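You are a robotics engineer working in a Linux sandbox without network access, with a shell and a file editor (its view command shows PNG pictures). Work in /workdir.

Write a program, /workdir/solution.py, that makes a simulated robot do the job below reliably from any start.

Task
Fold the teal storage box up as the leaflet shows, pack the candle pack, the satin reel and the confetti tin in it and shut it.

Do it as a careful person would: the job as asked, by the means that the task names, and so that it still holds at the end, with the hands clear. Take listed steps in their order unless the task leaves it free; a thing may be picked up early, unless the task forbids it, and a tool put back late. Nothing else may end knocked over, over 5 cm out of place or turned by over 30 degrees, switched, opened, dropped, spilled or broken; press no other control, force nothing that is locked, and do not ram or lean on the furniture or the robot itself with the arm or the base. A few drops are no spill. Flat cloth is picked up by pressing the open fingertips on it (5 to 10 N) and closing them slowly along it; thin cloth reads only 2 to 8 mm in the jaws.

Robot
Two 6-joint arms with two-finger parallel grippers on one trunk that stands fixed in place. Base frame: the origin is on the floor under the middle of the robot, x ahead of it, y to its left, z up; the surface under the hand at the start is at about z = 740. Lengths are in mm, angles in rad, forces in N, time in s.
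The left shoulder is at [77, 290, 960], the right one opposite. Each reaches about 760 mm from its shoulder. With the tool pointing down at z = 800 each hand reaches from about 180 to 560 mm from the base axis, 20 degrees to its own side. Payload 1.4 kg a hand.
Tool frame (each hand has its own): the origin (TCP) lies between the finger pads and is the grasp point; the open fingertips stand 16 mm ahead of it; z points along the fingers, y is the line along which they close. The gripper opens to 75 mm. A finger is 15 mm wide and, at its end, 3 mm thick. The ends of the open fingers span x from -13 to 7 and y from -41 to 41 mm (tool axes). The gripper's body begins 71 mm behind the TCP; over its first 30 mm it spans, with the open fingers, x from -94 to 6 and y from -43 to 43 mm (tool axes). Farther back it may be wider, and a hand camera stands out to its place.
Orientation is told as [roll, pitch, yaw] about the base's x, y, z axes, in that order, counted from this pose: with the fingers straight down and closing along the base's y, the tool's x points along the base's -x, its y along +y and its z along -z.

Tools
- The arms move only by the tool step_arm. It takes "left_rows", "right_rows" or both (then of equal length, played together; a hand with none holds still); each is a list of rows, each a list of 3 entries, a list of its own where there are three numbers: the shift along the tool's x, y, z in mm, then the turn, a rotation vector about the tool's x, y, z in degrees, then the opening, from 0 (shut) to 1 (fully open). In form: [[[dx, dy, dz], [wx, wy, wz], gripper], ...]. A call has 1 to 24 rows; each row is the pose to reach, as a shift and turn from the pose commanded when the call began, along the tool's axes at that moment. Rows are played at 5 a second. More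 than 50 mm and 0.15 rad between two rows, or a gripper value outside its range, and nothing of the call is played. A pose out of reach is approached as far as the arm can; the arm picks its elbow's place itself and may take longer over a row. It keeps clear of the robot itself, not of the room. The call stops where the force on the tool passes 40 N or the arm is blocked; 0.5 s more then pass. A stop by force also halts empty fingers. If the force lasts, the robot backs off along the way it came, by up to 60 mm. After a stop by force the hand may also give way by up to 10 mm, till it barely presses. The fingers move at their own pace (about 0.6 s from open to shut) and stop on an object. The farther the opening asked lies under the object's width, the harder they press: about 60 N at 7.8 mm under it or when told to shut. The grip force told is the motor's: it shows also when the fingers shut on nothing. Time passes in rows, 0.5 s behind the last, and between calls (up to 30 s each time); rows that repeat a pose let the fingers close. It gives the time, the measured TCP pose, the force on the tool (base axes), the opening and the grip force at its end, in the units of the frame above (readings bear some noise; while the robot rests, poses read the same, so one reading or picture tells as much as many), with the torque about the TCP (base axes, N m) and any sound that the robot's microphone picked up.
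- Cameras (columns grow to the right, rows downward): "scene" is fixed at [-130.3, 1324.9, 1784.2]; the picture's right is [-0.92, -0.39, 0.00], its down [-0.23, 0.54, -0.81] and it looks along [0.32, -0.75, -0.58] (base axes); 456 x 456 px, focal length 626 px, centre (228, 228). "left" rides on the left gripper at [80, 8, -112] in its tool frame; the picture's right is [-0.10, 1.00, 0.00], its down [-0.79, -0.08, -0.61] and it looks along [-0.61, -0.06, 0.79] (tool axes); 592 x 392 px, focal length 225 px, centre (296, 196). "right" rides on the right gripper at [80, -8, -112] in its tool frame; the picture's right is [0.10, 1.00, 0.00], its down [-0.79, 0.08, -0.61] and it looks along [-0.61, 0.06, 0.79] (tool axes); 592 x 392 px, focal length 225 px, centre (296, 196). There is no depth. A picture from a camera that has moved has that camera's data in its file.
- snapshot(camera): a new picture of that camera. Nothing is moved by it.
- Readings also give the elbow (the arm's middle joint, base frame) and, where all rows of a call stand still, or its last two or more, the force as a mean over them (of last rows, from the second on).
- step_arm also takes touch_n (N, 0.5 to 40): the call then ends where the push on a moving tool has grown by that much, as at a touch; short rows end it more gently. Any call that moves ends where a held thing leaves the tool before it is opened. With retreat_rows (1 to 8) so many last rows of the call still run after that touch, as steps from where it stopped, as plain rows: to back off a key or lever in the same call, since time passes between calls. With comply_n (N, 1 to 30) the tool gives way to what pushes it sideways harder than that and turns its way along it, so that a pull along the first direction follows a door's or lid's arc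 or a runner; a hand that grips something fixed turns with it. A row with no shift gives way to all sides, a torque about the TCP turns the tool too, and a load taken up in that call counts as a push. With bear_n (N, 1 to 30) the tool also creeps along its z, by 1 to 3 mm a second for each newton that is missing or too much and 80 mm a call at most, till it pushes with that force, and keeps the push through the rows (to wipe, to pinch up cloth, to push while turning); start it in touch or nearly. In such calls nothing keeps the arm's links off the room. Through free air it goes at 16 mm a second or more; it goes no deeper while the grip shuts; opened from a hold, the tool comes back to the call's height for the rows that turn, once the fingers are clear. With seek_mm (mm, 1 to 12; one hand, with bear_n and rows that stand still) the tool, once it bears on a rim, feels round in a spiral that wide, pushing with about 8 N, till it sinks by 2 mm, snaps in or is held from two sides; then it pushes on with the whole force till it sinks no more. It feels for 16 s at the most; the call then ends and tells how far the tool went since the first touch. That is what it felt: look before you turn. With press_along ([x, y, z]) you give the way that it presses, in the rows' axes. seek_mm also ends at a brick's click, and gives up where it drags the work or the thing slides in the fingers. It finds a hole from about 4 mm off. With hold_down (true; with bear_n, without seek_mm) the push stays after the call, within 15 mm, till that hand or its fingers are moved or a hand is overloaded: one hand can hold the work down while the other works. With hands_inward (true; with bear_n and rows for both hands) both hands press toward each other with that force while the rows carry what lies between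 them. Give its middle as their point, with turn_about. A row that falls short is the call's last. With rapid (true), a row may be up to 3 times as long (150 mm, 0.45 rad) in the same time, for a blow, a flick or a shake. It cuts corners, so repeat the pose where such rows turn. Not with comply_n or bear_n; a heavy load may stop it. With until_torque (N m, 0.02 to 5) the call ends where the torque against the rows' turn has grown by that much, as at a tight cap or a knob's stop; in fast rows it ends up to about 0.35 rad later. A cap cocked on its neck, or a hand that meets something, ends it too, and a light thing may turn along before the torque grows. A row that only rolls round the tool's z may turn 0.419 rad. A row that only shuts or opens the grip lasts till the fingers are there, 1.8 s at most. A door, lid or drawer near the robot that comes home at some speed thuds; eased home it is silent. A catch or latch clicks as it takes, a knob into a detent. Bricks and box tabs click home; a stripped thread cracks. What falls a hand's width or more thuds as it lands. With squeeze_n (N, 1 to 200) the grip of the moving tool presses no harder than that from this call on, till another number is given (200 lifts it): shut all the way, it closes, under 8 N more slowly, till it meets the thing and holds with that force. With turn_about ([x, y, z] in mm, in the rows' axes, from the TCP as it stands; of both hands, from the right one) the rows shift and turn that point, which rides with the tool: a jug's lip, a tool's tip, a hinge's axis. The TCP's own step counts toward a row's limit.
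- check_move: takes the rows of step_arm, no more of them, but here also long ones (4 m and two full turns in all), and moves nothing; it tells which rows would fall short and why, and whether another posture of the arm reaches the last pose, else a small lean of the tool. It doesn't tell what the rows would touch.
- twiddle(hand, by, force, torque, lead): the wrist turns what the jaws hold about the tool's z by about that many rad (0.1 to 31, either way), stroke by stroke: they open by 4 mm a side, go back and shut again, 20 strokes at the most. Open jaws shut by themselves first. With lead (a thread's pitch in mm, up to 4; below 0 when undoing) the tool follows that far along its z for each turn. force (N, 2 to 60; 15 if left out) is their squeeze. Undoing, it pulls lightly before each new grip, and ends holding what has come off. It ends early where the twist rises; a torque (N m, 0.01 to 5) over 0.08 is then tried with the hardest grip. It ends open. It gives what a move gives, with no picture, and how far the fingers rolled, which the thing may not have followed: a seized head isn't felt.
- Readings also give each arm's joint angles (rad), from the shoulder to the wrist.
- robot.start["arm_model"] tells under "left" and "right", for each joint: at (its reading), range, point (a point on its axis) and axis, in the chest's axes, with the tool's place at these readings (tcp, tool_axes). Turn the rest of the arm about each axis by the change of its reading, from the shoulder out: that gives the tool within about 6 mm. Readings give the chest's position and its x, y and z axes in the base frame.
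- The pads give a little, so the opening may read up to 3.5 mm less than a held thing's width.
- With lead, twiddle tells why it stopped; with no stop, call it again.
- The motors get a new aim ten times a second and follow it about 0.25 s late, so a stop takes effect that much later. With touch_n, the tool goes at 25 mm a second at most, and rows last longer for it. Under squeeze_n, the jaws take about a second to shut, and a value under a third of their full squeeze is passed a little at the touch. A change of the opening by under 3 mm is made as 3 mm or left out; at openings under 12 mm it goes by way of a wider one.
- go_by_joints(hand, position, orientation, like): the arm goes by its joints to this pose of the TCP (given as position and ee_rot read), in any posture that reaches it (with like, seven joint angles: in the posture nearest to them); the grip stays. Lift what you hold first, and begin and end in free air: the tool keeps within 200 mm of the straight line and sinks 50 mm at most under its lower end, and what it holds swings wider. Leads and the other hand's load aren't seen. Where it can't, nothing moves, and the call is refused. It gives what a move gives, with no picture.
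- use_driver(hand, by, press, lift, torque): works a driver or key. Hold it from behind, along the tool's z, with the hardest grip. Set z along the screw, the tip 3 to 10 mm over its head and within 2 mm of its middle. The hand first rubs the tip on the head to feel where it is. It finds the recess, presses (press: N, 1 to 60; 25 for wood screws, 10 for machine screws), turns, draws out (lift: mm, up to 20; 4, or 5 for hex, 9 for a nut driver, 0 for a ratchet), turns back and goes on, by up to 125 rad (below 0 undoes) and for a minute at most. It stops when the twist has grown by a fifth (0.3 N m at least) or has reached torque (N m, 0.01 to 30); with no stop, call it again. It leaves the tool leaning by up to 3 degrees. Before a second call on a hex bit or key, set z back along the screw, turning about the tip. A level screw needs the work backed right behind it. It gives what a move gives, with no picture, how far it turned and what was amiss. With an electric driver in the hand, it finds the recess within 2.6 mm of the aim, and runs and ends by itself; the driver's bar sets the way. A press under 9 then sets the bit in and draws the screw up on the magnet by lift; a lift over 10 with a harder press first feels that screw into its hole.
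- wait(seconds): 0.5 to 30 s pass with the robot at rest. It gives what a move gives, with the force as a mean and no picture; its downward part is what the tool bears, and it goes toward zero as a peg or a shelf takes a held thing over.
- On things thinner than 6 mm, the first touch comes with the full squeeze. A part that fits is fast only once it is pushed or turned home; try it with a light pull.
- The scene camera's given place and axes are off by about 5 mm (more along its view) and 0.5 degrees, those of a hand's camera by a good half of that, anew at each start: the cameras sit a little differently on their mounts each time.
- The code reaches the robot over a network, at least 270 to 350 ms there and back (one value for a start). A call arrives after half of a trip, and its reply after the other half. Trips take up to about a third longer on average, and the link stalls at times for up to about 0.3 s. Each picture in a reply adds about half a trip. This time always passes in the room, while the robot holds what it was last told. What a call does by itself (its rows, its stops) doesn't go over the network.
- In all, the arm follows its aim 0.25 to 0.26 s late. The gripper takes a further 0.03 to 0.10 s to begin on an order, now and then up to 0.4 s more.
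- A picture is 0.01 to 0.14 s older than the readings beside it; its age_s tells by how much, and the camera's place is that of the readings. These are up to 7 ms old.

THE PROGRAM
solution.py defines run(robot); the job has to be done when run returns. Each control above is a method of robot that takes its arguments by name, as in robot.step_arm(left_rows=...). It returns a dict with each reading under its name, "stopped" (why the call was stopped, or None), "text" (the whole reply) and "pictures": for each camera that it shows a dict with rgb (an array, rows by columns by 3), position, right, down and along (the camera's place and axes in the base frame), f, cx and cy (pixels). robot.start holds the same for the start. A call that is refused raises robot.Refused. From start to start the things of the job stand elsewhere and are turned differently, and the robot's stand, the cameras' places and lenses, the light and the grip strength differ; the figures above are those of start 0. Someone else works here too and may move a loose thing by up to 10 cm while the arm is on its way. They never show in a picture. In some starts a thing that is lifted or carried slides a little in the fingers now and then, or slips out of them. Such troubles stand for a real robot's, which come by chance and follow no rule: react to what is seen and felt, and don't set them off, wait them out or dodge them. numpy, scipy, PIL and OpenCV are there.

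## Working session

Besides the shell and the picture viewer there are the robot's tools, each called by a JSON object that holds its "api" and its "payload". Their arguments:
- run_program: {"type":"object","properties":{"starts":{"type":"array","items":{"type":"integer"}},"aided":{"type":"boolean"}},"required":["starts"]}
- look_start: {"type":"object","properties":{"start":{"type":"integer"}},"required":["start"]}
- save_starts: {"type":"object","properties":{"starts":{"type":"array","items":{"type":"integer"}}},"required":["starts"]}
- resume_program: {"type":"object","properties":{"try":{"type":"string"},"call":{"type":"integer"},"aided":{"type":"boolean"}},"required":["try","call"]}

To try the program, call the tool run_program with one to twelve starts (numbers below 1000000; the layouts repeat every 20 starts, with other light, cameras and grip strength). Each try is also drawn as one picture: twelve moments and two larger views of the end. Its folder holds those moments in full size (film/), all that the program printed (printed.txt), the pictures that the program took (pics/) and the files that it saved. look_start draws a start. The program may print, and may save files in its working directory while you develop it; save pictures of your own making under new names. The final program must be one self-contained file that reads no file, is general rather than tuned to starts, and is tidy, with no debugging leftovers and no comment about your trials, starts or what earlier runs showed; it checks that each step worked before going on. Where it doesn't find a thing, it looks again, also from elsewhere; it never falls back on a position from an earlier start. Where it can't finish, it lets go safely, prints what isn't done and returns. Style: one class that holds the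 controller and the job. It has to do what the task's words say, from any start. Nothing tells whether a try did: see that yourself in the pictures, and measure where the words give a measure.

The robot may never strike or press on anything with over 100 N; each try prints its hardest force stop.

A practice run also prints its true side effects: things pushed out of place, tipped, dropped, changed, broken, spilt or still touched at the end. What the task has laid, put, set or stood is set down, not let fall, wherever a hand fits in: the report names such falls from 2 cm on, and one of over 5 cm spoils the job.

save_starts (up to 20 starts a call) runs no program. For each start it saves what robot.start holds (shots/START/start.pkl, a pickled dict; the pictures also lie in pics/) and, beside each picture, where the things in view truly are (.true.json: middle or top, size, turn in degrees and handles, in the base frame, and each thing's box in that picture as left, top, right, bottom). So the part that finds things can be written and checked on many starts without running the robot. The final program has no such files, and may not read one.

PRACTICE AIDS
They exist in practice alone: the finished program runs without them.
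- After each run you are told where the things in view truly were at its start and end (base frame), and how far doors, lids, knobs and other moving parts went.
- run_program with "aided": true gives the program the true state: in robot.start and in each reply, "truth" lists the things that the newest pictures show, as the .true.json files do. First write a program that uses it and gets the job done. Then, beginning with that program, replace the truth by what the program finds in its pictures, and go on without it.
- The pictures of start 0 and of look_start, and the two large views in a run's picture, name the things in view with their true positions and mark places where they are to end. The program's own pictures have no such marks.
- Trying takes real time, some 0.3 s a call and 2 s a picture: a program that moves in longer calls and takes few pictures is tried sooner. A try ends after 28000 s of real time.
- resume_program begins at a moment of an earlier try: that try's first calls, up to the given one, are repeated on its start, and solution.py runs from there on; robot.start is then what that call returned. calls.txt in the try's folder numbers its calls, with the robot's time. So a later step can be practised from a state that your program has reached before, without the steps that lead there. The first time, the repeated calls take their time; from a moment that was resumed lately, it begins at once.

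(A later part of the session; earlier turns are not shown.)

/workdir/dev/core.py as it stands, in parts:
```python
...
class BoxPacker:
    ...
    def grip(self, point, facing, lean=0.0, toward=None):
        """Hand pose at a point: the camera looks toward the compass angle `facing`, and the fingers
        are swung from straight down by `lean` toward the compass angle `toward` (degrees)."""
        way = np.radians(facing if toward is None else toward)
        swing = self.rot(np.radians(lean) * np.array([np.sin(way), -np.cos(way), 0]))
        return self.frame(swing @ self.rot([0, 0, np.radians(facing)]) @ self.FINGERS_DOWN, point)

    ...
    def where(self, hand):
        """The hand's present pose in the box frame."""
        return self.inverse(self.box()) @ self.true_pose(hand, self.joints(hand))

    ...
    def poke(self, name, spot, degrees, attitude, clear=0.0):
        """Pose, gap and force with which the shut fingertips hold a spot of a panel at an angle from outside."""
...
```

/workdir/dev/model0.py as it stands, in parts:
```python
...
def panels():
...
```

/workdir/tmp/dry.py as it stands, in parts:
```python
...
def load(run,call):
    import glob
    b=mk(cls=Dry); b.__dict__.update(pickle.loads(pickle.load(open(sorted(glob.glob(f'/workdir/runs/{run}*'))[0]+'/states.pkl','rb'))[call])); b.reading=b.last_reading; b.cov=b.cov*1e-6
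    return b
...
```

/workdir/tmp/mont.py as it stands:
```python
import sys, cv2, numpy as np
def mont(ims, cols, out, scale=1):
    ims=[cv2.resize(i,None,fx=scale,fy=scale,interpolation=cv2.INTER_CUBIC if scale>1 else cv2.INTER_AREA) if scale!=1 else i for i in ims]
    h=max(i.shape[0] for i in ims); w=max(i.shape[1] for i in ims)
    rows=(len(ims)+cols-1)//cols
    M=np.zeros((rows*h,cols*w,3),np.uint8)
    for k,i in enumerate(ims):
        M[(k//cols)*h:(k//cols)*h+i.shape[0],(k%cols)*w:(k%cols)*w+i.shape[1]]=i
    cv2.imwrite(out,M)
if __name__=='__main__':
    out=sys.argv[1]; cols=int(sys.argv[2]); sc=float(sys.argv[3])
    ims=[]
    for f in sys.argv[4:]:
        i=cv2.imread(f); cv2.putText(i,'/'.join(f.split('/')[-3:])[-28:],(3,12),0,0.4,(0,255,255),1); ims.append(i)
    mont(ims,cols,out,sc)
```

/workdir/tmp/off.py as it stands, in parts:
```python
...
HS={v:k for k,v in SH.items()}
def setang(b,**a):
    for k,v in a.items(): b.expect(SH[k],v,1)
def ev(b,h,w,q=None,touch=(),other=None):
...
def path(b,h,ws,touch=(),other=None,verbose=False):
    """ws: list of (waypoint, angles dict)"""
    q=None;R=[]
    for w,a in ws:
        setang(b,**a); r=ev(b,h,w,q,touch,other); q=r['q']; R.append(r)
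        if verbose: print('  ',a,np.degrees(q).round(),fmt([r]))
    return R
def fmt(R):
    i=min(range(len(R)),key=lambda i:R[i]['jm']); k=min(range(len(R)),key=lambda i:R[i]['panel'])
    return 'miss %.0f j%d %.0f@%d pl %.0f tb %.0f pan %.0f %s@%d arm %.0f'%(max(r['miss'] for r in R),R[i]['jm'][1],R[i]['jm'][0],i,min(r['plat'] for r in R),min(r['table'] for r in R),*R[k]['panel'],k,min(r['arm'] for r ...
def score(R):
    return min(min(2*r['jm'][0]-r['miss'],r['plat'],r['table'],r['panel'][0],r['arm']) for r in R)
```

```bash
cd /workdir && cat parts/45_lens.py parts/50_hold.py parts/60_walls.py parts/70_sides.py
```

```text
    def fit_lens(self, view):
        """Refine where the camera sits on its hand from the outline of the open fingers."""
        hand = view["hand"]
        half = self.reading[hand + "_finger_gap"] / 2
        points, tangents, outward = [], [], []
        for sign in (-1, 1):
            for start, end, count, side in self.FINGER_OUTLINE:
                line = (np.linspace(start, end, count) + (0, half, 0)) * (1, sign, 1)
                points += list(line)
                tangents += [(line[-1] - line[0]) * 0.01] * count
                outward += [np.multiply(side, (1, sign, 1))] * count
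        points = np.array(points)
        light = cv2.GaussianBlur(view["rgb"][..., 1].astype(np.float32), (0, 0), 0.7)
        arm = self.ARM_STATE[hand]
        state = self.state
        for width in (14, 10, 6, 4, 2, 2):
            lens = self.lens(hand, state[arm])
            pixels, ahead, beside = (self.project(view, self.apply(self.inverse(lens), points + step))
                                     for step in (0, tangents, outward))
            normals = (ahead - pixels)[:, ::-1] * (1, -1)
            normals *= (np.sign(((beside - pixels) * normals).sum(1)) / np.linalg.norm(normals, axis=1))[:, None]
            offsets = np.arange(-width - 1, width + 1.1, 0.25)
            grid = (pixels[:, None] + normals[:, None] * offsets[:, None]).astype(np.float32)
            profile = cv2.remap(light, grid, None, cv2.INTER_CUBIC)
            rise = profile[:, 8:] - profile[:, :-8]
            contrast = rise / (profile[:, :-8] + 10)
            contrast[:, 1:-1] *= (rise[:, 1:-1] >= rise[:, 2:]) & (rise[:, 1:-1] >= rise[:, :-2])
            jac = np.zeros((len(points), len(state)))
            for i in range(12, 18):
                nudged = self.inverse(self.lens(hand, state[arm] + np.eye(24)[i] * 1e-4))
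                jac[:, arm.start + i] = ((self.project(view, self.apply(nudged, points)) - pixels) * normals).sum(1) / 1e-4
            change = state - self.state
            seen = offsets[5 + contrast[:, 1:-1].argmax(1)] + jac @ change
            for spread in (1.0, 0.5, 0.3):
                weights = (contrast[:, 1:-1].max(1) > 0.12) / (1 + ((seen - jac @ change) / (spread * width)) ** 2) ** 2
                cov = np.linalg.solve(np.eye(len(state)) + self.cov @ (jac.T * weights) @ jac, self.cov)
                change = cov @ (jac.T * weights) @ seen
            state = self.state + change
        if (weights > 0.3).mean() < 0.65:
            return False
        self.state, self.cov = state, (cov + cov.T) / 2
        return True


    # ------------------------------------------------------------------ handling card

    @staticmethod
    def sprung(degrees):
        """The angle that a crease springs back to from the farthest it was folded."""
        return max(0.0, 0.6 * degrees - 8, degrees - 60.5)

    def swing(self, name, degrees):
        """The move that folds a panel by so much more about its crease."""
        i = self.index[name]
        frame = self.panel_frames()[i]
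        return self.about(frame[:3, :3] @ self.hinge_axes[i] * np.radians(degrees), self.apply(frame, self.hinge_points[i]))

    def place(self, x, y, yaw=-90.0, height=0.0, tilt=0.0, roll=0.0):
        """A state of the box: over the table by a height, its front raised by a tilt and its right side by a roll."""
        lean = self.rot([0, 0, np.radians(yaw)]) @ np.radians([-tilt, -roll, 0])
        return np.array([x, y, self.TABLE + height, lean[0], lean[1], np.radians(yaw)])

    def askew(self):
        """By how many degrees the box is turned from lying square to the robot."""
        return np.degrees(self.state[self.BOX_STATE][5]) + 90

    def lies_flat(self):
        """Take it that the box lies on the table."""
        level = self.BOX_STATE.start + np.arange(2, 5)
        self.state[level], self.cov[level], self.cov[:, level] = (self.TABLE, 0, 0), 0, 0

    def reachable(self, hand, pose):
        return self.reach(hand, pose)[1] < 1

    def gap_now(self, hand):
        return self.reading[hand + "_finger_gap"]

    def pause(self, hand, rows=2):
        self.play({hand: [(self.aim[hand], self.gap[hand], self.push[hand])] * rows})

    def await_jaws(self, hand):
        """Wait until the fingers have come to rest; gives their gap."""
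        for _ in range(8):
            before = self.gap_now(hand)
            self.pause(hand)
            if abs(self.gap_now(hand) - before) < 0.5:
                break
        return self.gap_now(hand)

    def holds_card(self, hand):
        return 0.8 < self.gap_now(hand) < 6

    def on_panel(self, hand, joints, state):
        """The pose of a hand as seen from the panel that it holds."""
        panel = self.box(state) @ self.panel_frames(state)[self.index[self.holding[hand]]]
        return self.inverse(panel) @ self.true_pose(hand, joints, state[self.ARM_STATE[hand]])

    def feel(self, hand, held=None):
        """Correct the estimate by a held panel: it lies in the plane of the pads, and stays where it was gripped."""
        joints = self.joints(hand)

        def misfit(state):
            pose = self.on_panel(hand, joints, state)
            slip = [] if held is None else self.twist(held, pose)[[0, 1, 5]] / (2, 2, 0.03)
            return np.r_[pose[2, [0, 2, 3]] / (0.025, 0.04, 1.5), slip]

        error = misfit(self.state)
        jac = np.array([misfit(self.state + step) - error for step in np.eye(len(self.state)) * 1e-4]).T / 1e-4
        gain = self.cov @ jac.T @ np.linalg.inv(jac @ self.cov @ jac.T + np.eye(len(error)))
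        self.state, self.cov = self.state - gain @ error, self.cov - gain @ jac @ self.cov

    def grasp(self, hand, name, degrees):
        """Make sure that the shut fingers hold a panel, which then stands at about this angle."""
        self.await_jaws(hand)
        if not self.holds_card(hand):
            raise RuntimeError(f"the {hand} hand missed the {name} panel")
        self.holding[hand] = name
        self.expect(name, degrees, 6)
        self.disturb(8)
        self.feel(hand)

    def reshape(self, place=None, angles=None, press=None):
        """With the hands that hold panels, bring the box to a place and creases to angles; each may press down."""
        start, goal = self.state.copy(), self.state.copy()
        goal[self.BOX_STATE] = start[self.BOX_STATE] if place is None else place
        for name, degrees in (angles or {}).items():
            goal[self.CREASE_STATE + self.index[name]] = np.radians(degrees)
        states = np.linspace(start, goal, int(np.abs(goal - start)[self.CREASE_STATE:].max() / 0.2) + 2)[1:]
        held = {hand: self.on_panel(hand, self.joints(hand), start) for hand in self.holding}
        self.move(60, 1, **{hand: [(self.inverse(self.box()) @ self.box(state) @ self.panel_frames(state)[self.index[name]] @ held[hand],
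                                    0, np.array([0, 0, -(press or {}).get(hand, 0.0)])) for state in states]
                            for hand, name in self.holding.items()})
        self.state = goal
        for name in self.holding.values():
            self.expect(name, self.angle(name), 5)
        self.disturb(8, 8)
        if goal[self.BOX_STATE][2] == self.TABLE:
            self.lies_flat()
        for hand, name in self.holding.items():
            if not self.holds_card(hand):
                raise RuntimeError(f"the {name} panel slipped from the {hand} hand")
            self.feel(hand, held[hand])

    def let_go(self, hand, gap=40.0, back=45.0):
        pose = self.where(hand)
        self.holding.pop(hand, None)
        self.move(80, **{hand: [(pose, gap), pose, pose @ self.shift(z=-back)]})

    def pin(self, hand, pose):
        """Press the shut fingertips on a part that lies on the table."""
        self.move(120, **{hand: (self.shift(z=20) @ pose, 0)})
        self.move(40, **{hand: [pose, (pose, 0, np.array([0, 0, -7.0]))]})

    def home(self, *hands):
        """Take hands to where they overlook the box."""
        spots = {"left": self.grip((-130, -50, 150), 30, 8), "right": self.grip((275, -20, 130), 172, 25)}
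        squared = self.frame(self.rot([0, 0, -np.radians(self.askew())]))
        self.move(170, 1, **{hand: (squared @ spots[hand], self.FULL_GAP) for hand in hands})

    # ------------------------------------------------------------------ front and back wall

    def pinch_front(self):
        """Take the front wall between its edge and its crease and tilt it up; it keeps part of that."""
        start = self.angle("front")
        tilt, press, squeeze = (-2.5, np.array([0, 0, -20.0]), 14) if start < 4 else (0, np.array([0, 0, -11.0]), 8)
        inner = 13 - 61 * np.cos(np.radians(start))

        def rolled(degrees, gap, z=1.5):
            return self.grip((-55, inner, z), 0, -degrees, 90) @ self.shift(y=-gap / 2)

        self.move(120, left=[(rolled(tilt, 75, z), 75) for z in (60, 24)])
        self.look("left")
        self.move(30, left=[rolled(tilt, 75, -1), (rolled(tilt, 75, 0), 75, press)])
        self.move(60, 3, {"squeeze_n": squeeze}, left=(rolled(tilt, 68, 0), 0, press))
        gap = self.await_jaws("left")
        inner, roll = self.where("left")[1, 3] + gap / 2, 0
        if gap > 48:
            roll = max(a for a in range(12, 50, 3) if self.reachable("left", rolled(a + 4, gap)))
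            self.move(45, left=[(rolled(a, gap), 0, press) for a in np.linspace(0, roll, 4)[1:]])
        held = self.gap_now("left") > 40
        self.move(50, 0, {"squeeze_n": 200}, left=[(rolled(roll, gap + 10, 10), gap + 10),
                                                    (rolled(0.7 * roll, 60, 16), 75), rolled(0, 60, 60)])
        self.expect("front", max(start, self.sprung(start + roll)) if held else start, 6)
        self.disturb(6)
        self.look("left", "right")

    def front_grip(self, hand, degrees, lean=25.0, x=45.0, height=35.0):
        """Hand pose that holds the front wall flat between the pads when it stands at an angle."""
        side = self.SIDE[hand]
        return self.swing("front", degrees - 90) @ self.grip((x * side, -56.5, 1.4 + height), 90 + 90 * side, lean)

    def scoop_front(self):
        """Slip a finger under the raised edge of the front wall and shut the hand on it, while the other pins the blank."""
        start, end = np.radians([self.angle("front"), 68])
        held = self.front_grip("left", 68, 0, 40, 61 - min(61 * np.sin(start), 26))
        to_edge = 61 * np.array([0, np.cos(end) - np.cos(start), np.sin(start) - np.sin(end)])
        inward = np.array([0, np.sin(end), np.cos(end)])

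        def around(gap, clear, above=0):
            return self.shift(*(to_edge + inward * (gap / 2 - clear) + (0, 0, above))) @ held, gap

        self.pin("right", self.grip((150, 20, 2), 175 - self.askew(), 35))
        self.move(120, left=[around(66, 24, 50), around(66, 20, 25)])
        self.look("left")
        self.move(40, left=[around(58, 10, 2), around(48, 3), around(36, 1)])
        self.move(45, 3, left=(held, 0))
        self.grasp("left", "front", 65)
        self.move(60, right=self.shift(z=25) @ self.aimed("right"))
        self.home("right")

    def raise_front(self):
        for _ in range(6):
            if self.angle("front") < 10:
                self.pinch_front()
        self.scoop_front()
        self.look("left", "right")
        self.reshape(self.place(385, 155), {"front": 90})
        self.look("left", "right")
        held, start = self.where("left"), self.angle("front")
        top = max(a for a in range(100, 130, 4) if self.reachable("left", self.swing("front", a + 3 - start) @ held))
        self.reshape(angles={"front": top}, press={"left": 2})
        self.look("left", "right")
        self.reshape(angles={"front": self.sprung(top - 5)})
        self.look("left", "right")

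    def raise_back(self):
        """With the blank held up by its front wall, take the back wall by its right ear and fold it well over."""
        rest = self.angle("front")
        self.reshape(self.place(370, 160, -100, 88, 8), {"front": rest - 10})
        self.look("left", "right")
        held = self.swing("back", 38 - 90) @ self.grip((124, 56.5, 30), 180, 68)
        around = self.frame(held[:3, :3], self.apply(self.swing("back", self.angle("back") - 38), held[:3, 3]))
        self.move(140, right=[(self.shift(110, 0, 50) @ around, 44), self.shift(45, 10) @ around])
        self.look("right")
        self.move(50, 3, right=[around, (around, 32), (held, 0)])
        self.disturb(0, 4)
        self.grasp("right", "back", 36)
        self.look("left", "right")
        self.reshape(self.place(375, 160, -95, 80, 14), {"back": 90}, {"left": -1.5, "right": 1.5})
        self.look("left", "right")
        self.reshape(self.place(385, 160, -88, 85, 18), {"back": 149, "front": rest - 12}, {"left": -2, "right": 2})
        self.look("left", "right")
        self.reshape(self.place(385, 160, -90, 70, 0), {"back": 84, "front": rest - 6})
        self.look("left", "right")
        self.let_go("right")
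        self.reshape(self.place(385, 160), {"front": 90})
        self.home("right")
        self.expect("back", 84, 8)
        self.look("left", "right")

    # ------------------------------------------------------------------ side walls

    def take_front(self, hand):
        """Take hold of the standing front wall from the hand's own side."""
        degrees = max(self.angle("front"), 68)
        held = self.front_grip(hand, degrees, 35)
        around = self.frame(held[:3, :3], self.front_grip(hand, self.angle("front"))[:3, 3])
        self.move(140, **{hand: (self.shift(0, -22, 40) @ around, 44)})
        self.look(hand)
        self.move(50, 3, **{hand: [around, (held, 0)]})
        self.grasp(hand, "front", degrees)

    def poke(self, name, spot, degrees, attitude, clear=0.0):
        """Pose, gap and force with which the shut fingertips hold a spot of a panel at an angle from outside."""
        i = self.index[name]
        frame = self.swing(name, degrees - self.angle(name)) @ self.panel_frames()[i]
        inward = frame[:3, 2]
        tip = max((attitude[:3, :3] @ (x, y, 0) for x in (-5, 6.5) for y in (-1.8, 1.8)), key=inward.dot)
        point = self.apply(frame, (*spot, -self.CARD / 2 - clear - inward @ tip))
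        lever = (spot - self.hinge_points[i, :2]) @ self.panels[name][1]
        length = np.ptp(np.array(self.panels[name][3]) @ self.hinge_axes[i, :2])
        force = 0 if clear else self.CREASE_STIFFNESS * length * (degrees - self.sprung(degrees)) / lever
        return self.frame(attitude[:3, :3], point), 0, force * inward

    def fold_ear(self, hand, wall):
        """Push an ear far into the box, so that it stays turned in."""
        name, side, row = f"{hand} {wall} ear", self.SIDE[hand], self.panels[wall][1][1]
        facing, lean, toward = (90, 44, 90) if wall == "front" else (122, 50, 65)
        spot, attitude = (132 * side, 84 * row), self.grip((0, 0, 0), 90 + facing * side, lean, 90 + toward * side)
        start = self.angle(name)
        ready = self.poke(name, spot, start, attitude, 16)[0]
        self.move(150, **{hand: [(self.shift(45 * side, 0, 45) @ ready, 0), ready]})
        self.move(60, 12, **{hand: [self.poke(name, spot, a, attitude) for a in np.linspace(start, 138, 9)]})
        self.peek("left", "right", tag="pushed")
        self.move(90, **{hand: [self.poke(name, spot, a, attitude, clear) for a, clear in ((115, 1), (95, 1), (75, 12))]})
        self.move(150, **{hand: self.shift(45 * side, 0, 45) @ self.aimed(hand)})
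        self.expect(name, 84, 5)
        self.look("left", "right")

    def roll_side(self, hand):
        """Lift a side flap, lead it over the ears with one finger while the other backs its outer wall, and pinch it home."""
        side, holder = self.SIDE[hand], next(iter(self.holding))
        x, y = self.state[self.BOX_STATE][:2]

        def led(x, z, lean, gap, force=(0, 0)):
            attitude = self.rot([0, np.radians(lean) * side, 0]) @ self.grip((0, 0, 0), 90, 20)[:3, :3]
            return (self.frame(attitude, (x * side, -4, z)) @ self.shift(y=-side * gap / 2), gap,
                    np.array([force[0] * side, 0, force[1]]))

        self.reshape(self.place(x, y, -90, 19, 0, 12 * side))
        flat = self.inverse(self.box()) @ self.frame(self.rot([0, 0, -np.pi / 2]), (x, y, self.TABLE))
        self.move(150, **{hand: (flat @ led(255, 110, 48, 0)[0], 0)})
        self.look("left", "right")
        self.move(70, **{hand: [flat @ led(x, z, 50, 0)[0] for x, z in ((240, 45), (200, 32))]})
        self.reshape(self.place(x, y), {"front": 92}, {holder: 4})
        self.peek("left", "right", tag="under")
        self.move(70, **{hand: [led(180, 70, 50, 0), led(150, 97, 50, 30), led(112, 108, 50, 69), led(76, 102, 50, 69)]})
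        self.peek("left", "right", tag="up")
        for step in (led(49, 86, 48, 70, (-2, -0.5)), led(43, 64, 32, 62, (-1.5, -1.5)), led(48, 44, 16, 50, (0, -2.5)), led(60, 28, 2, 37, (0, -2.5)), led(74, 21, 0, 23, (0, -2))):
            self.move(50, **{hand: step})
            self.peek("left", "right", tag="step")
        self.move(30, 4, **{hand: (led(90, 20, 0, 0)[0], 0)})
        self.await_jaws(hand)
        self.peek("left", "right", tag="shut")
        self.let_go(hand)
        self.peek("left", "right", tag="open")

    def clamp_ears(self):
        """Pinch the tips of both right ears and push them down to the floor: one hand then keeps both walls upright."""
        def at(y, z):
            return self.grip((91, y, z), 90, 38)

        self.move(140, right=[(self.shift(50) @ at(-10, 100), 44), at(-10, 75)])
        self.look("left", "right")
        self.move(50, 1, right=at(14, 25))
        self.look("left", "right")
        self.move(30, right=at(14, 25))
        self.settle("right")
        self.move(60, 3, {"squeeze_n": 6}, right=(at(14, 25), 0))
        self.await_jaws("right")
        self.peek("left", "right", tag="pinched")
        self.move(25, 2, right=(at(8, 10), 0, np.array([0, -2, -10.0])))
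        self.peek("left", "right", tag="down")
        self.move(25, 3, {"squeeze_n": 200}, right=(self.where("right"), 0, np.array([0, 0, -8.0])))
        self.peek("left", "right", tag="tight")
```

```bash
cd /workdir && cat dev/harness.py dev/common.py dev/hooks.py; cat B D L build.py show.py; cat tmp/dry.py tmp/off.py; ls runs | tail -5
```

```text
import pickle, base64, time, traceback
np.set_printoptions(precision=1, suppress=True, linewidth=200)
TRUE = {'front':'front wall','back':'back wall','lid':'lid','tuck':'tuck flap'}
for _s in ('left ','right '):
    TRUE.update({_s+'front ear':_s+'front ear',_s+'back ear':_s+'back ear',_s+'outer':_s+'outer wall',_s+'top':_s+'wall top',_s+'inner':_s+'inner wall',_s+'wing':_s+'lid wing'})
def short(n):
    n=n.replace('teal storage box ','')
    return {'front wall':'F','back wall':'B','front':'F','back':'B','lid':'lid','tuck':'tuck'}.get(n) or ('tuck' if n.split()[0] not in('left','right') else n[0].upper()+{'front ear':'fe','back ear':'be','outer wall':'o','outer':'o','wall top':'t','top':'t','inner wall':'i','inner':'i','lid wing':'w','wing':'w'}[n.split(' ',1)[1]])
STATIC=('robot','reading','plan','panels','index','carried','hinge_axes','hinge_points','rim_points','rim_normals','rim_owner','rim_beyond','logf','states','views','edge_distance')
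class Spy:
    def __init__(s,robot,dev): s._r=robot; s._d=dev; s.start=robot.start; s.Refused=robot.Refused
    def __getattr__(s,name):
        def call(**k):
            d=s._d
            if name!='step_arm': d.keep()
            r=getattr(s._r,name)(**k); d.calls+=1
            if name=='snapshot':
                d.truth=r.get('truth') or []
            extra=[l for l in r['text'].split('\n') if not l.startswith(('left_','right_','time_s','chest','taken')) and 'joints allow' not in l]
            if extra or r['stopped']: d.log('!!',[e[:110] for e in extra])
            return r
        return call
class Dev(BoxPacker):
    def __init__(s,robot):
        s.logf=open('log.txt','w'); s.states={}; s.views=[]; s.calls=0; s.truth=robot.start.get('truth') or []
        if SAVED:
            s.build_blank(); s.holding={}; s.__dict__.update(pickle.loads(base64.b64decode(SAVED))); s.reading=s.last_reading
        else: super().__init__(robot)
        s.robot=Spy(robot,s)
    def keep(s):
        s.last_reading={k:v for k,v in s.reading.items() if k not in('pictures','truth')}
        s.states[s.calls]=pickle.dumps({k:v for k,v in s.__dict__.items() if k not in STATIC})
    def play(s,*a,**k):
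        s.keep(); return super().play(*a,**k)
    def step(s,*a,**k):
        r=super().step(*a,**k); s.keep(); return r
    def log(s,*a): print('[%d]'%s.calls,*a,file=s.logf,flush=True)
    def tr(s):
        o=[]
        for t in s.truth:
            if t['name']=='teal storage box': o.insert(0,'box %d,%d,%d y%d t%d'%(*t['centre'],t['yaw'],t['tilt']))
            elif 'now' in t and abs(t['now'])>=1: o.append('%s=%d'%(short(t['name']),t['now']))
        return ' '.join(o[:1]+sorted(o[1:]))
    def est(s):
        b=s.state[s.BOX_STATE]
        return 'box %.0f,%.0f,%.0f y%.0f t%.0f '%(b[0],b[1],b[2]+1.4,np.degrees(b[5]),np.degrees(np.hypot(b[3],b[4])))+' '.join(sorted('%s=%.0f'%(short(n),s.angle(n)) for n in list(s.panels)[1:] if abs(s.angle(n))>=1))
    def hs(s,h):
        w=s.where(h)[:3,3]
        return '%s %s off%s F%s g%.1f'%(h[0],w,w-s.aimed(h)[:3,3],np.round(np.array(s.reading[h+'_contact_force'])@s.box()[:3,:3]).astype(int),s.reading[h+'_finger_gap'])
    def take_view(s,hand,picture=None):
        v=super().take_view(hand,picture); v['call']=s.calls
        s.views.append(dict(call=s.calls,hand=hand,pic={k:v[k] for k in('rgb','position','right','down','along','f','cx','cy')},truth=s.truth))
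        return v
    def draw(s,v):
        im=cv2.resize((255*(v['rgb'][...,::-1]/255.)**0.75).astype('u1'),None,fx=2,fy=2,interpolation=cv2.INTER_CUBIC)
        m=s.edge_model(v,s.state); f=s.find_edges(v,m,1.5+.5*m['scale'])[1]
        for p,g in zip(m['pixels'],f): cv2.circle(im,tuple(np.round(p*2+.5).astype(int).tolist()),1,(0,255,255) if g else (0,0,255),-1)
        cv2.imwrite('v%03d.jpg'%v['call'],cv2.rotate(im,cv2.ROTATE_180))
    def look(s,*hands,**k):
        vs=super().look(*hands,**k)
        for v in vs: s.draw(v)
        if not getattr(s,'hush',0): s.log(*['%s%d/%d'%(v['hand'][0],*s.support(v)) for v in vs],s.est(),'|T',s.tr())
        return vs
    def peek(s,*hands,tag='',box=False):
        """picture, with the truth taken over"""
        T={}
        vs=[]
        for h in hands:
            if h=='scene':
                r=s.robot.snapshot(camera=h); cv2.imwrite('v%03d.jpg'%s.calls,cv2.resize(r['pictures'][h]['rgb'][...,::-1],None,fx=1.72,fy=1.72,interpolation=cv2.INTER_CUBIC))
            else: vs.append(s.take_view(h))
            T.update({t['name']:t for t in s.truth})
        s.truth=list(T.values()); names={short(n):n for n in list(s.panels)[1:]}
        for t in s.truth:
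            if 'now' in t: s.expect(names[short(t['name'])],t['now'],0.5)
            elif box and t['name']=='teal storage box':
                b=s.state[s.BOX_STATE]; now=np.array([*t['centre'][:2],np.radians(t['yaw'])])
                if not hasattr(s,'boxoff'): s.boxoff=b[[0,1,5]]-now
                b[[0,1,5]]=now+s.boxoff
        for v in vs: s.draw(v)
        s.log(tag,s.tr(),'|',' | '.join(s.hs(h) for h in hands if h!='scene'))
def run(robot):
    d=Dev(robot)
    try: experiment(d)
    except Exception: d.log(' / '.join(l.strip()[:150] for l in traceback.format_exc().split('\n')[3:] if l.strip() and l.strip()[0] not in '~^' and 'File' not in l))
    d.keep(); d.log('end',d.reading['time_s'],'cpu',round(time.process_time()))
    pickle.dump(d.states,open('states.pkl','wb')); pickle.dump(d.views,open('views.pkl','wb'))
def _aj(s,hand):
    g=BoxPacker.await_jaws(s,hand); s.log('jaws',s.hs(hand)); return g
Dev.await_jaws=_aj
def survey(d):
    d.hush=1
    for h in d.HANDS:
        v=d.take_view(h,d.robot.start['pictures'][h]); d.fit_lens(v) or d.log('no lens')
        if h=='left': d.locate_blank(v)
    W=d.inverse(d.box())
    d.move(150,left=W@d.grip((340,240,900),-50,10),right=W@d.grip((370,-20,900),60,15),dwell=1); d.look('left','right')
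    d.move(150,left=W@d.grip((330,200,850),0,0),right=W@d.grip((340,0,840),20,25),dwell=1); d.look('left','right')
    d.move(150,left=W@d.grip((430,280,840),-95,30),right=W@d.grip((420,40,850),100,25,60),dwell=1); d.look('left','right')
    d.hush=0
def _aj(s,hand):
    g=BoxPacker.await_jaws(s,hand); s.log('jaws',s.hs(hand)); return g
Dev.await_jaws=_aj
def led(d, x, z, lean, gap, force=(0, 0), side=1):
    attitude = d.rot([0, np.radians(lean) * side, 0]) @ d.grip((0, 0, 0), 90, 20)[:3, :3]
    return (d.frame(attitude, (x * side, -4, z)) @ d.shift(y=-side * gap / 2), gap, np.array([force[0] * side, 0, force[1]]))
#!/bin/bash
# B "code" [try call]
{ cat /workdir/dev/hooks.py; echo "def experiment(d):"; echo "$1" | sed 's/^/    /'; } > /workdir/dev/e1.py
/workdir/build.py /workdir/dev/e1.py $2 $3
#!/bin/bash
# D "code" try call : dry run, then build
cd /workdir; ./build.py; echo "$1" > tmp/code.txt; (cd tmp; python3 d2.py $2 $3 2>&1 | cut -c1-170 | tail -${N:-14}); ./B "$1" $2 $3
#!/bin/bash
n=$(basename $(ls -d /workdir/runs/${1}* | tail -1) | cut -d_ -f1); for d in /workdir/runs/${n}_*; do echo $d; cat $d/log.txt; done
#!/usr/bin/env python3
"""build.py exp.py [try call]  |  build.py final"""
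import sys,glob,pickle,base64
src=''.join(open(f).read() for f in sorted(glob.glob('/workdir/parts/*.py')))
open('/workdir/dev/core.py','w').write(src)
if len(sys.argv)<2: sys.exit()
if sys.argv[1]=='final':
    src=src.rstrip()+'\n\n\ndef run(robot):\n    BoxPacker(robot).run()\n'
else:
    saved=''
    if len(sys.argv)>2: saved=base64.b64encode(pickle.load(open(glob.glob(f'/workdir/runs/{sys.argv[2]}*')[0]+'/states.pkl','rb'))[int(sys.argv[3])]).decode()
    src+=f'\nSAVED={saved!r}\n'+open('/workdir/dev/harness.py').read()+open('/workdir/dev/common.py').read()+open(sys.argv[1]).read()
compile(src,'s','exec'); open('/workdir/solution.py','w').write(src)
#!/usr/bin/env python3
"""show.py run cols scale calls..."""
import sys,glob,cv2
sys.path.insert(0,'/workdir/tmp')
from mont import mont
d=sorted(glob.glob(f'/workdir/runs/{sys.argv[1]}*'))[-1]; ims=[]
for c in sys.argv[4:]:
    i=cv2.imread(f'{d}/v{int(c):03d}.jpg')
    if i.shape[1]>1000: i=i[150:]
    else: i=cv2.resize(i,(634,634))
    cv2.putText(i,c,(5,35),0,1.2,(0,255,255),2); ims.append(i)
mont(ims,int(sys.argv[2]),'/workdir/tmp/a.png',float(sys.argv[3]))
"""dry run with ideal arms; prints clearances per move"""
from off import *
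import traceback,inspect
SEEN=set()
class Dry(BoxPacker):
    follow={}; quiet=False; lim=dict(j=4,pl=12,tb=6,arm=18,pan=6); rows=0
    def joints(s,h): return s.aim[h] if hasattr(s,'aim') else super().joints(h)
    def look(s,*a,**k): return []
    def gap_now(s,h): return s.gap[h] or (62 if any(f.function=='pinch_front' for f in inspect.stack(0)[:3]) else 2.8)
    def log(s,*a): pass
    def peek(s,*a,**k): pass
    def hs(s,h): return ''
    def play(s,tracks,**o):
        R={h:[] for h in s.HANDS}
        n=len(next(iter(tracks.values()))); s.rows+=n+5
        fr=[f for f in inspect.stack()[1:5] if f.function not in('move','play')][0]; loc=fr.frame.f_locals
        keep=s.state.copy()
        for i,row in enumerate(zip(*tracks.values())):
            for h,(q,g,F) in zip(tracks,row): s.aim[h],s.gap[h],s.push[h]=q,g,F
            if s.quiet or (i%2 and i<n-1): continue
            if fr.function=='reshape': s.state=loc['start']+(i+1)/n*(loc['goal']-loc['start'])
            elif fr.function in s.follow: s.follow[fr.function](s,loc,keep)
            o=None
            for h in s.HANDS:
                o=ev(s,h,(s.where(h),s.gap[h],s.push[h]),s.aim[h],list(s.panels),o); R[h].append(o)
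        s.state=keep
        if s.quiet: return
        for h in s.HANDS:
            r=R[h]; L=s.lim
            if min(x['jm'][0] for x in r)<L['j'] or min(x['plat'] for x in r)<L['pl'] or min(x['table'] for x in r)<L['tb'] or min(x['arm'] for x in r)<L['arm'] or min(x['panel'][0] for x in r)<L['pan']:
                t='%s:%s %s'%(fr.function,fr.code_context[0].strip()[5:32] if fr.code_context else '',h[0])+' '+fmt(r)[7:]
                k=(fr.function,h,fmt(r)[7:])
                if k not in SEEN: print(t)
                SEEN.add(k)
def dry(x=400,y=150,yaw=-90,**a):
    b=mk(x,y,yaw,cls=Dry); b.cov*=1e-6; setang(b,**a); b.quiet=True; b.home('left','right'); b.quiet=False; return b
def load(run,call):
    import glob
    b=mk(cls=Dry); b.__dict__.update(pickle.loads(pickle.load(open(sorted(glob.glob(f'/workdir/runs/{run}*'))[0]+'/states.pkl','rb'))[call])); b.reading=b.last_reading; b.cov=b.cov*1e-6
    return b
def _poke(s,loc,keep):
    k=s.index[loc['name']]; p=s.apply(s.inverse(s.panel_frames(keep)[k]),s.where(loc['hand'])[:3,3])-s.hinge_points[k]
    if np.any(s.push[loc['hand']]): s.state[s.CREASE_STATE+k]=keep[s.CREASE_STATE+k]+np.arctan2(p[2]+5,p[:2]@s.panels[loc['name']][1])
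Dry.follow['fold_ear']=_poke
import pickle,sys,types,numpy as np
sys.path.insert(0,'/workdir/dev'); from core import BoxPacker
np.set_printoptions(precision=2,suppress=True,linewidth=200)
def mk(x=400,y=145,yaw=-90,start=2,cls=BoxPacker):
    r=types.SimpleNamespace(start=pickle.load(open(f'/workdir/shots/{start}/start.pkl','rb')))
    b=cls(r); b.state[b.BOX_STATE]=(x,y,740,0,0,np.radians(yaw)); return b
import cv2
# link(0 hand,1 j5,2 j4), gapdep, x,y,z,r
SPH=[(0,1,0,0,-8,7),(0,1,-4,5,-37,8),(0,1,-22,3,-37,6),(0,1,0,18,-63,8),(0,1,-28,18,-65,8),(0,1,-57,20,-69,8),(0,1,-90,18,-69,7),(0,0,-6,36,-89,10),(0,0,-83,34,-91,10),(0,0,-44,34,-91,10),
     (0,0,-44,0,-125,30),(0,0,-44,0,-165,35),(0,0,-43,0,-202,33),(0,0,88,5,-130,19),(0,0,35,4,-134,8),(0,0,60,6,-134,8),(1,0,2,0,2,31),(1,0,33,0,5,33),(1,0,14,0,42,33),(2,0,6,15,0,35),(2,0,-50,0,0,32),(2,0,-100,0,0,32),(2,0,-150,0,0,32)]
SPH=np.array(SPH+[(l,-g,x,-y,z,r) for l,g,x,y,z,r in SPH if g or y],float)
def spheres(b,h,q,gap):
    pose,P,A=b.links(h,q); s=1 if h=='left' else -1
    y=A[3]; x=(P[3]-P[2]); x/=np.linalg.norm(x); F3=b.frame(np.c_[x,y,np.cross(x,y)],P[3])
    x=A[4]*s; F4=b.frame(np.c_[x,y,np.cross(x,y)],P[4])
    Fr=np.array([pose,F4,F3])[SPH[:,0].astype(int)]; loc=SPH[:,2:5].copy(); loc[:,1]+=SPH[:,1]*gap/2
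    return np.einsum('kij,kj->ki',Fr[:,:3,:3],loc)+Fr[:,:3,3]
def plat(c): return (np.linalg.norm(np.maximum(np.abs(c-(0,0,814))-(170,430,32),0),axis=-1)-SPH[:,5]).min()
def table(c): return (c[:,2]-SPH[:,5])[SPH[:,4]<-50].min()-740
def arms(a,c): return (np.linalg.norm(a[:,None]-c,axis=-1)-SPH[:,5]-SPH[:,5:]).min()
def ik(b,h,g,q=None):
    if q is None:
        w=b.box()@g; p=(w@b.shift(-44,0,-185))[:3,3]-b.chain[h]['points'][0]; az=np.arctan2(p[1],p[0]); s=-1 if h=='left' else 1
        best=None
        for j6 in (0,1.4,-1.4):
            r=b.reach(h,g,np.array([s*az,.7,1.4,.9,1.57,j6]))
            if best is None or r[1]<best[1]: best=r
            if r[1]<1: break
        return best
    return b.reach(h,g,q)
def margin(b,h,q):
    lo,hi=b.chain[h]['range'].T; m=np.minimum(q-lo,hi-q); return np.degrees(m.min()),m.argmin()+1
def hand_points(gap):
    """points, radius, tag"""
    P=[];T=[]
    zs=np.r_[0,-2,np.arange(-5,-77,-4)]
    for z in zs:
        back=np.interp(-z,[0,29,60,66,76],[-5,-24,-45,-95,-95]); th=np.interp(-z,[0,29,68,76],[1.8,6.8,24,25])
        for x in np.linspace(back,6.5,int((6.5-back)/5)+2):
            for y in np.linspace(0 if x>-52 else 10,th,int(th/6)+2):
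                for s in(-1,1): P.append((x,s*(gap/2+y),z)); T.append(0 if z>-45 else 1)
    for x in np.linspace(-94,6.5,18):
        for y in np.linspace(-43,43,16):
            for z in ((-82,) if abs(y)<42 and -93<x<6 else (-82,-90,-100)): P.append((x,y,z));T.append(2)
    return np.array(P),np.array(T)
_HP={};_DT={}
def panel_dist(b,pts,frames):
    if not _DT:
        for i in range(len(b.panels)): _DT[i]=cv2.distanceTransform(np.pad(b.plan!=i,200,constant_values=1).astype('u1'),cv2.DIST_L2,5)/2
    out=[]
    for i,F in enumerate(frames):
        l=(pts-F[:3,3])@F[:3,:3]
        d=_DT[i][np.clip(((l[:,1]+240)*2).astype(int),0,1299),np.clip(((l[:,0]+350)*2).astype(int),0,1399)]
        out.append(np.hypot(d,l[:,2])-1.4)
    return np.array(out)
SH={'F':'front','B':'back','lid':'lid','tuck':'tuck'}
for s in('left ','right '):
    for k,v in dict(fe='front ear',be='back ear',o='outer',t='top',i='inner',w='wing').items(): SH[s[0].upper()+k]=s+v
HS={v:k for k,v in SH.items()}
def setang(b,**a):
    for k,v in a.items(): b.expect(SH[k],v,1)
def ev(b,h,w,q=None,touch=(),other=None):
    w=w if isinstance(w,tuple) else (w,); g,gap,F=w+(None,0,np.zeros(3))[len(w):]
    q,m=ik(b,h,g,q); qc=q+b.yielding(h,q,np.array(F,float)); c=spheres(b,h,q,gap); cc=spheres(b,h,qc,gap)
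    k=round(gap)
    if k not in _HP: _HP[k]=hand_points(k)
    P,T=_HP[k]; big=(SPH[:,4]<-110)|(SPH[:,0]>0)
    pts=np.r_[b.apply(g,P),b.apply(b.inverse(b.box()),c[big])]; rad=np.r_[np.zeros(len(P)),SPH[big,5]]; T=np.r_[T,np.where((SPH[big,0]==0)&(SPH[big,2]>0),3,4)]
    D=panel_dist(b,pts,b.panel_frames())-rad; names=list(b.panels)
    for n in touch: D[b.index[SH.get(n,n)],T==0]=99
    i,j=np.unravel_index(D.argmin(),D.shape)
    r=dict(q=q,miss=m,jm=margin(b,h,qc),plat=min(plat(c),plat(cc)),table=(b.apply(b.box(),pts)[:,2]-740-rad)[T>0].min(),panel=(D[i,j],HS.get(names[i],'base')+'/'+['tip','fing','body','cam','wrist'][T[j]]),c=c,cc=cc)
    r['arm']=99 if other is None else min(arms(c,other['c']),arms(cc,other['cc']))
    return r
def path(b,h,ws,touch=(),other=None,verbose=False):
    """ws: list of (waypoint, angles dict)"""
    q=None;R=[]
    for w,a in ws:
        setang(b,**a); r=ev(b,h,w,q,touch,other); q=r['q']; R.append(r)
        if verbose: print('  ',a,np.degrees(q).round(),fmt([r]))
    return R
def fmt(R):
    i=min(range(len(R)),key=lambda i:R[i]['jm']); k=min(range(len(R)),key=lambda i:R[i]['panel'])
    return 'miss %.0f j%d %.0f@%d pl %.0f tb %.0f pan %.0f %s@%d arm %.0f'%(max(r['miss'] for r in R),R[i]['jm'][1],R[i]['jm'][0],i,min(r['plat'] for r in R),min(r['table'] for r in R),*R[k]['panel'],k,min(r['arm'] for r in R))
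def score(R):
    return min(min(2*r['jm'][0]-r['miss'],r['plat'],r['table'],r['panel'][0],r['arm']) for r in R)
041_start0
042_start0
043_start0
044_start0
045_start0
```

{"api": "resume_program", "payload": {"try": "045_start0", "call": 94, "aided": true}}

```text
start 0: the program ran to its end; ended at 209 s after 25 calls; force stops 0; side effects: box is still touched; box right front ear is still touched; box right back ear is still touched; box right side is still touched; picture: runs/046_start0/film.png
truly, at the start (base frame, mm): teal storage box middle [388.0, 138.0, 741.0], turned -102.0 degrees; candle pack middle [543.0, -152.0, 753.0], turned -80.0 degrees; teal storage box inside top [392.0, 137.0, 743.0], turned -102.0 degrees; satin reel middle [448.0, -162.0, 754.0], turned -93.0 degrees; confetti tin middle [369.0, -172.0, 754.0], turned -73.0 degrees; parts tray middle [463.0, -161.0, 745.0], turned -83.0 degrees; teal storage box front wall middle [303.0, 156.0, 741.0], turned to 0.0 degrees (shut 90.0, open 0.0); teal storage box right inner wall middle [347.0, -49.0, 741.0], turned to 0.0 degrees (shut 90.0, open 0.0); teal storage box right front ear middle [280.0, 44.0, 741.0], turned to -0.0 degrees (shut 90.0, open 0.0); teal storage box right wall top middle [354.0, -17.0, 741.0], turned to 0.0 degrees (shut 90.0, open 0.0); teal storage box right outer wall middle [361.0, 16.0, 741.0], turned to -0.0 degrees (shut 90.0, open 0.0); teal storage box left front ear middle [329.0, 268.0, 741.0], turned to -0.0 degrees (shut 90.0, open 0.0); teal storage box right back ear middle [447.0, 7.0, 741.0], turned to 0.0 degrees (shut 90.0, open 0.0); teal storage box back wall middle [473.0, 119.0, 741.0], turned to -0.0 degrees (shut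 90.0, open 0.0); teal storage box left outer wall middle [414.0, 259.0, 741.0], turned to -0.0 degrees (shut 90.0, open 0.0); teal storage box left wall top middle [421.0, 292.0, 741.0], turned to 0.0 degrees (shut 90.0, open 0.0)
truly, at the end (base frame, mm): teal storage box middle [386.0, 157.0, 741.0], turned -90.0 degrees; candle pack middle [543.0, -152.0, 753.0], turned -80.0 degrees; teal storage box inside top [390.0, 157.0, 743.0], turned -90.0 degrees; satin reel middle [448.0, -162.0, 754.0], turned -93.0 degrees; confetti tin middle [369.0, -172.0, 754.0], turned -73.0 degrees; teal storage box right front ear middle [354.0, 66.0, 771.0], turned to 88.2 degrees (shut 90.0, open 0.0); teal storage box right back ear middle [417.0, 66.0, 770.0], turned to 88.2 degrees (shut 90.0, open 0.0); teal storage box right outer wall middle [386.0, 33.0, 742.0], turned to 0.0 degrees (shut 90.0, open 0.0); teal storage box left front ear middle [329.0, 271.0, 771.0], turned to 0.2 degrees (shut 90.0, open 0.0); teal storage box right wall top middle [386.0, -1.0, 742.0], turned to 0.6 degrees (shut 90.0, open 0.0); teal storage box front wall middle [329.0, 157.0, 772.0], turned to 89.1 degrees (shut 90.0, open 0.0); teal storage box right inner wall middle [387.0, -34.0, 742.0], turned to -0.0 degrees (shut 90.0, open 0.0); teal storage box back wall middle [441.0, 157.0, 772.0], turned to 92.4 degrees (shut 90.0, open 0.0); teal storage box left outer wall middle [386.0, 281.0, 742.0], turned to 0.4 degrees (shut 90.0, open 0.0); teal storage box right lid wing middle [437.0, 52.0, 858.0], turned to 0.6 degrees (shut 90.0, open 0.0); teal storage box left lid wing middle [437.0, 261.0, 858.0], turned to 0.4 degrees (shut 90.0, open 0.0)
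truly, parts that move: teal storage box front wall turns from 90 (shut) to 0 (open) degrees: 0 at the start, 0 to 89.1 on the way, 89.1 at the end; teal storage box right inner wall turns from 90 (shut) to 0 (open) degrees: 0 at the start, 0 to 0 on the way, -0 at the end; teal storage box right front ear turns from 90 (shut) to 0 (open) degrees: -0 at the start, -0 to 149.6 on the way, 88.2 at the end; teal storage box right wall top turns from 90 (shut) to 0 (open) degrees: 0 at the start, 0 to 0.6 on the way, 0.6 at the end; teal storage box right outer wall turns from 90 (shut) to 0 (open) degrees: -0 at the start, -0 to 0.3 on the way, 0 at the end; teal storage box left front ear turns from 90 (shut) to 0 (open) degrees: -0 at the start, -0 to 0.4 on the way, 0.2 at the end; teal storage box right back ear turns from 90 (shut) to 0 (open) degrees: 0 at the start, -2.9 to 144.9 on the way, 88.2 at the end; teal storage box back wall turns from 90 (shut) to 0 (open) degrees: -0 at the start, -0 to 92.4 on the way, 92.4 at the end
```

```bash
cd /workdir && ./L 046; ls runs/046_start0 | head -40
```

```text
/workdir/runs/046_start0
[96]  box 386,157,741 y-90 t0 B=73 F=88 Lt=1 Rbe=83 Rfe=86 | l [-45.4 -59.3  37.1] off[-0.7  3.  -0.2] F[ 1 -2  1] g2.4 | r [162.4  29.7  83.4] off[-1.3 -0.2 -0.5] F[-4  4 -4] g0.0
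[108] jaws r [91.7 16.5 26.2] off[0.7 2.5 1.2] F[ 1 -1  1] g2.6
[110] pinched box 386,157,741 y-90 t0 B=73 F=88 Lt=1 Rbe=89 Rfe=89 | l [-45.5 -59.1  36.6] off[-0.9  2.9 -0.5] F[ 1 -1  2] g2.4 | r [91.7 16.5 26.2] off[0.7 2.5 1.2] F[ 1 -1  1] g2.6
[113] down box 386,157,742 y-90 t0 B=92 F=89 Lt=1 Rbe=88 Rfe=88 | l [-45.5 -58.9  36.6] off[-0.9  3.1 -0.5] F[0 0 1] g2.4 | r [92.3  0.9  4.5] off[ 1.3 -7.1 -5.5] F[-1  2 14] g3.1
[116] tight box 386,157,741 y-90 t0 B=92 F=89 Lt=1 Rbe=88 Rfe=88 | l [-45.5 -58.9  36.5] off[-0.9  3.1 -0.6] F[-1 -1  2] g2.4 | r [92.4  1.6  5. ] off[0.1 0.6 0.4] F[ 0  0 10] g2.2
[119]  box 386,157,741 y-90 t0 B=92 F=89 Lt=1 Rbe=88 Rfe=88 | l [-71.  -59.   72.1] off[ 0.4  0.  -1.3] F[ 1  0 -3] g39.6 | r [92.4  1.6  5. ] off[0.1 0.6 0.4] F[ 1 -1 10] g2.2
[119] end 208.1 cpu 2
calls.txt
film
film.png
log.txt
pics
printed.txt
solution.py
states.pkl
v095.jpg
v096.jpg
v098.jpg
v099.jpg
v101.jpg
v102.jpg
v109.jpg
v110.jpg
v112.jpg
v113.jpg
v115.jpg
v116.jpg
v118.jpg
v119.jpg
views.pkl
```

```bash
cd /workdir && ./show.py 046 2 0.6 109 110 118 119
```

```text
(no output)
```

View /workdir/tmp/a.png

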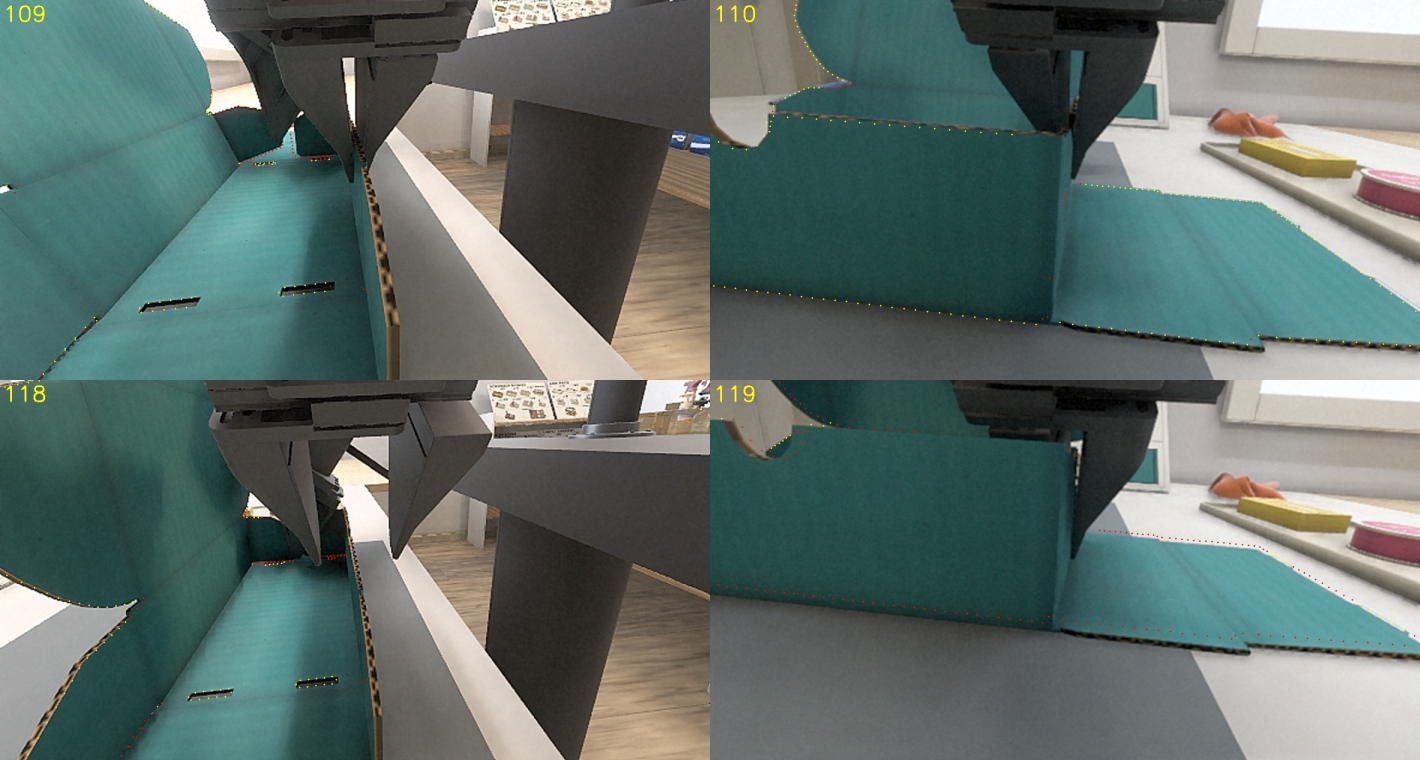

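```bash
cd /workdir && cat tmp/d2.py; N=30 ./D "d.holding['right']='right back ear'
d.look('left')
d.fold_ear('left','front')
d.fold_ear('left','back')" 046 119
```

```text
from dry import *
d=load(sys.argv[1],int(sys.argv[2])); d.lim['j']=8; d.lim['pan']=4
exec(open('code.txt').read())
Traceback (most recent call last):
  File "/workdir/tmp/d2.py", line 3, in <module>
    exec(open('code.txt').read())
    ~~~~^^^^^^^^^^^^^^^^^^^^^^^^^
  File "<string>", line 3, in <module>
  File "/workdir/dev/core.py", line 841, in fold_ear
    self.move(150, **{hand: [(self.shift(45 * side, 0, 45) @ ready, 0), ready]})
    ~~~~~~~~~^^^^^^^^^^^^^^^^^^^^^^^^^^^^^^^^^^^^^^^^^^^^^^^^^^^^^^^^^^^^^^^^^^^
  File "/workdir/dev/core.py", line 245, in move
    raise RuntimeError(f"the {hand} hand cannot reach {pose[:3, 3].round()}")
RuntimeError: the left hand cannot reach [-177.  -76.   74.]
```

```bash
cd /workdir/tmp && cat > s1.py <<'EOF'
from dry import *
import itertools
d=load('046',119)
print(np.degrees(d.chain['left']['range']).round())
keep=d.state.copy()
o=ev(d,'right',(d.where('right'),2.5),d.aim['right'],list(d.panels))
for wall in('front','back'):
    name=f'left {wall} ear'; row=d.panels[wall][1][1]; res=[]
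    for facing,lean,toward in itertools.product(range(-45,100,15),(20,30,40,50),range(-30,70,15)):
        d.state=keep.copy()
        if wall=='back': setang(d,Lfe=85)
        att=d.grip((0,0,0),facing,lean,toward); spot=(-132,84*row)
        ws=[(d.poke(name,spot,0,att,16),{HS[name]:0})]+[(d.poke(name,spot,a,att),{HS[name]:a}) for a in (0,45,90,140)]
        R=path(d,'left',ws,[name],o); res.append((score(R),facing,lean,toward,fmt(R)))
    res.sort(reverse=True); print(wall)
    for r in res[:10]: print(r[1:],round(r[0]))
EOF
time python3 s1.py
```

```text
[[-148.  173.]
 [ -88.  118.]
 [   2.  175.]
 [ -88.   88.]
 [   2.  178.]
 [-118.  118.]]
front
(0, 40, 0, 'miss 0 j6 8@0 pl 95 tb 52 pan 12 Lfe/fing@4 arm 56') 12
(-15, 20, 30, 'miss 0 j6 15@0 pl 63 tb 66 pan 7 Lfe/fing@4 arm 31') 7
(-15, 30, 15, 'miss 0 j6 4@0 pl 69 tb 61 pan 7 Lfe/fing@4 arm 40') 7
(0, 30, 15, 'miss 0 j6 20@0 pl 84 tb 63 pan 6 tuck/wrist@4 arm 45') 6
(0, 20, 45, 'miss 0 j3 22@0 pl 75 tb 66 pan 6 Lfe/fing@4 arm 18') 6
(-15, 20, 45, 'miss 0 j6 18@1 pl 55 tb 66 pan 6 F/tip@4 arm 16') 6
(0, 40, 15, 'miss 0 j6 11@0 pl 81 tb 53 pan 5 Lfe/fing@4 arm 54') 5
(15, 20, 60, 'miss 0 j3 21@0 pl 61 tb 66 pan 5 F/fing@4 arm 6') 5
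(15, 50, 15, 'miss 0 j6 16@0 pl 75 tb 25 pan 5 Lfe/fing@4 arm 66') 5
(15, 40, 15, 'miss 0 j6 26@0 pl 76 tb 52 pan 4 Lfe/fing@4 arm 53') 4
back
(60, 50, 45, 'miss 0 j3 29@3 pl 82 tb 26 pan -1 Lw/body@1 arm 70') -1
(0, 50, 45, 'miss 0 j3 20@3 pl 104 tb 40 pan -1 Lw/body@0 arm 52') -1
(-15, 50, 45, 'miss 0 j6 16@1 pl 92 tb 44 pan -1 Lfe/fing@4 arm 49') -1
(90, 50, 60, 'miss 0 j3 23@3 pl 58 tb 33 pan -1 Lw/fing@4 arm 86') -1
(-15, 50, 30, 'miss 0 j6 7@1 pl 123 tb 40 pan -1 Lfe/tip@3 arm 60') -1
(-30, 40, 60, 'miss 0 j6 3@1 pl 91 tb 53 pan -1 Lfe/tip@3 arm 36') -1
(-15, 40, 30, 'miss 0 j6 9@1 pl 133 tb 52 pan -1 Lw/fing@0 arm 49') -1
(60, 50, 60, 'miss 0 j3 20@3 pl 73 tb 25 pan -1 Lw/fing@1 arm 48') -1
(-15, 40, 15, 'miss 0 j6 4@1 pl 151 tb 54 pan -1 Lw/fing@0 arm 57') -1
(15, 50, 60, 'miss 0 j3 15@3 pl 88 tb 40 pan -1 Lw/body@0 arm 45') -1
real	0m23.210s
user	0m23.217s
sys	0m0.180s
```

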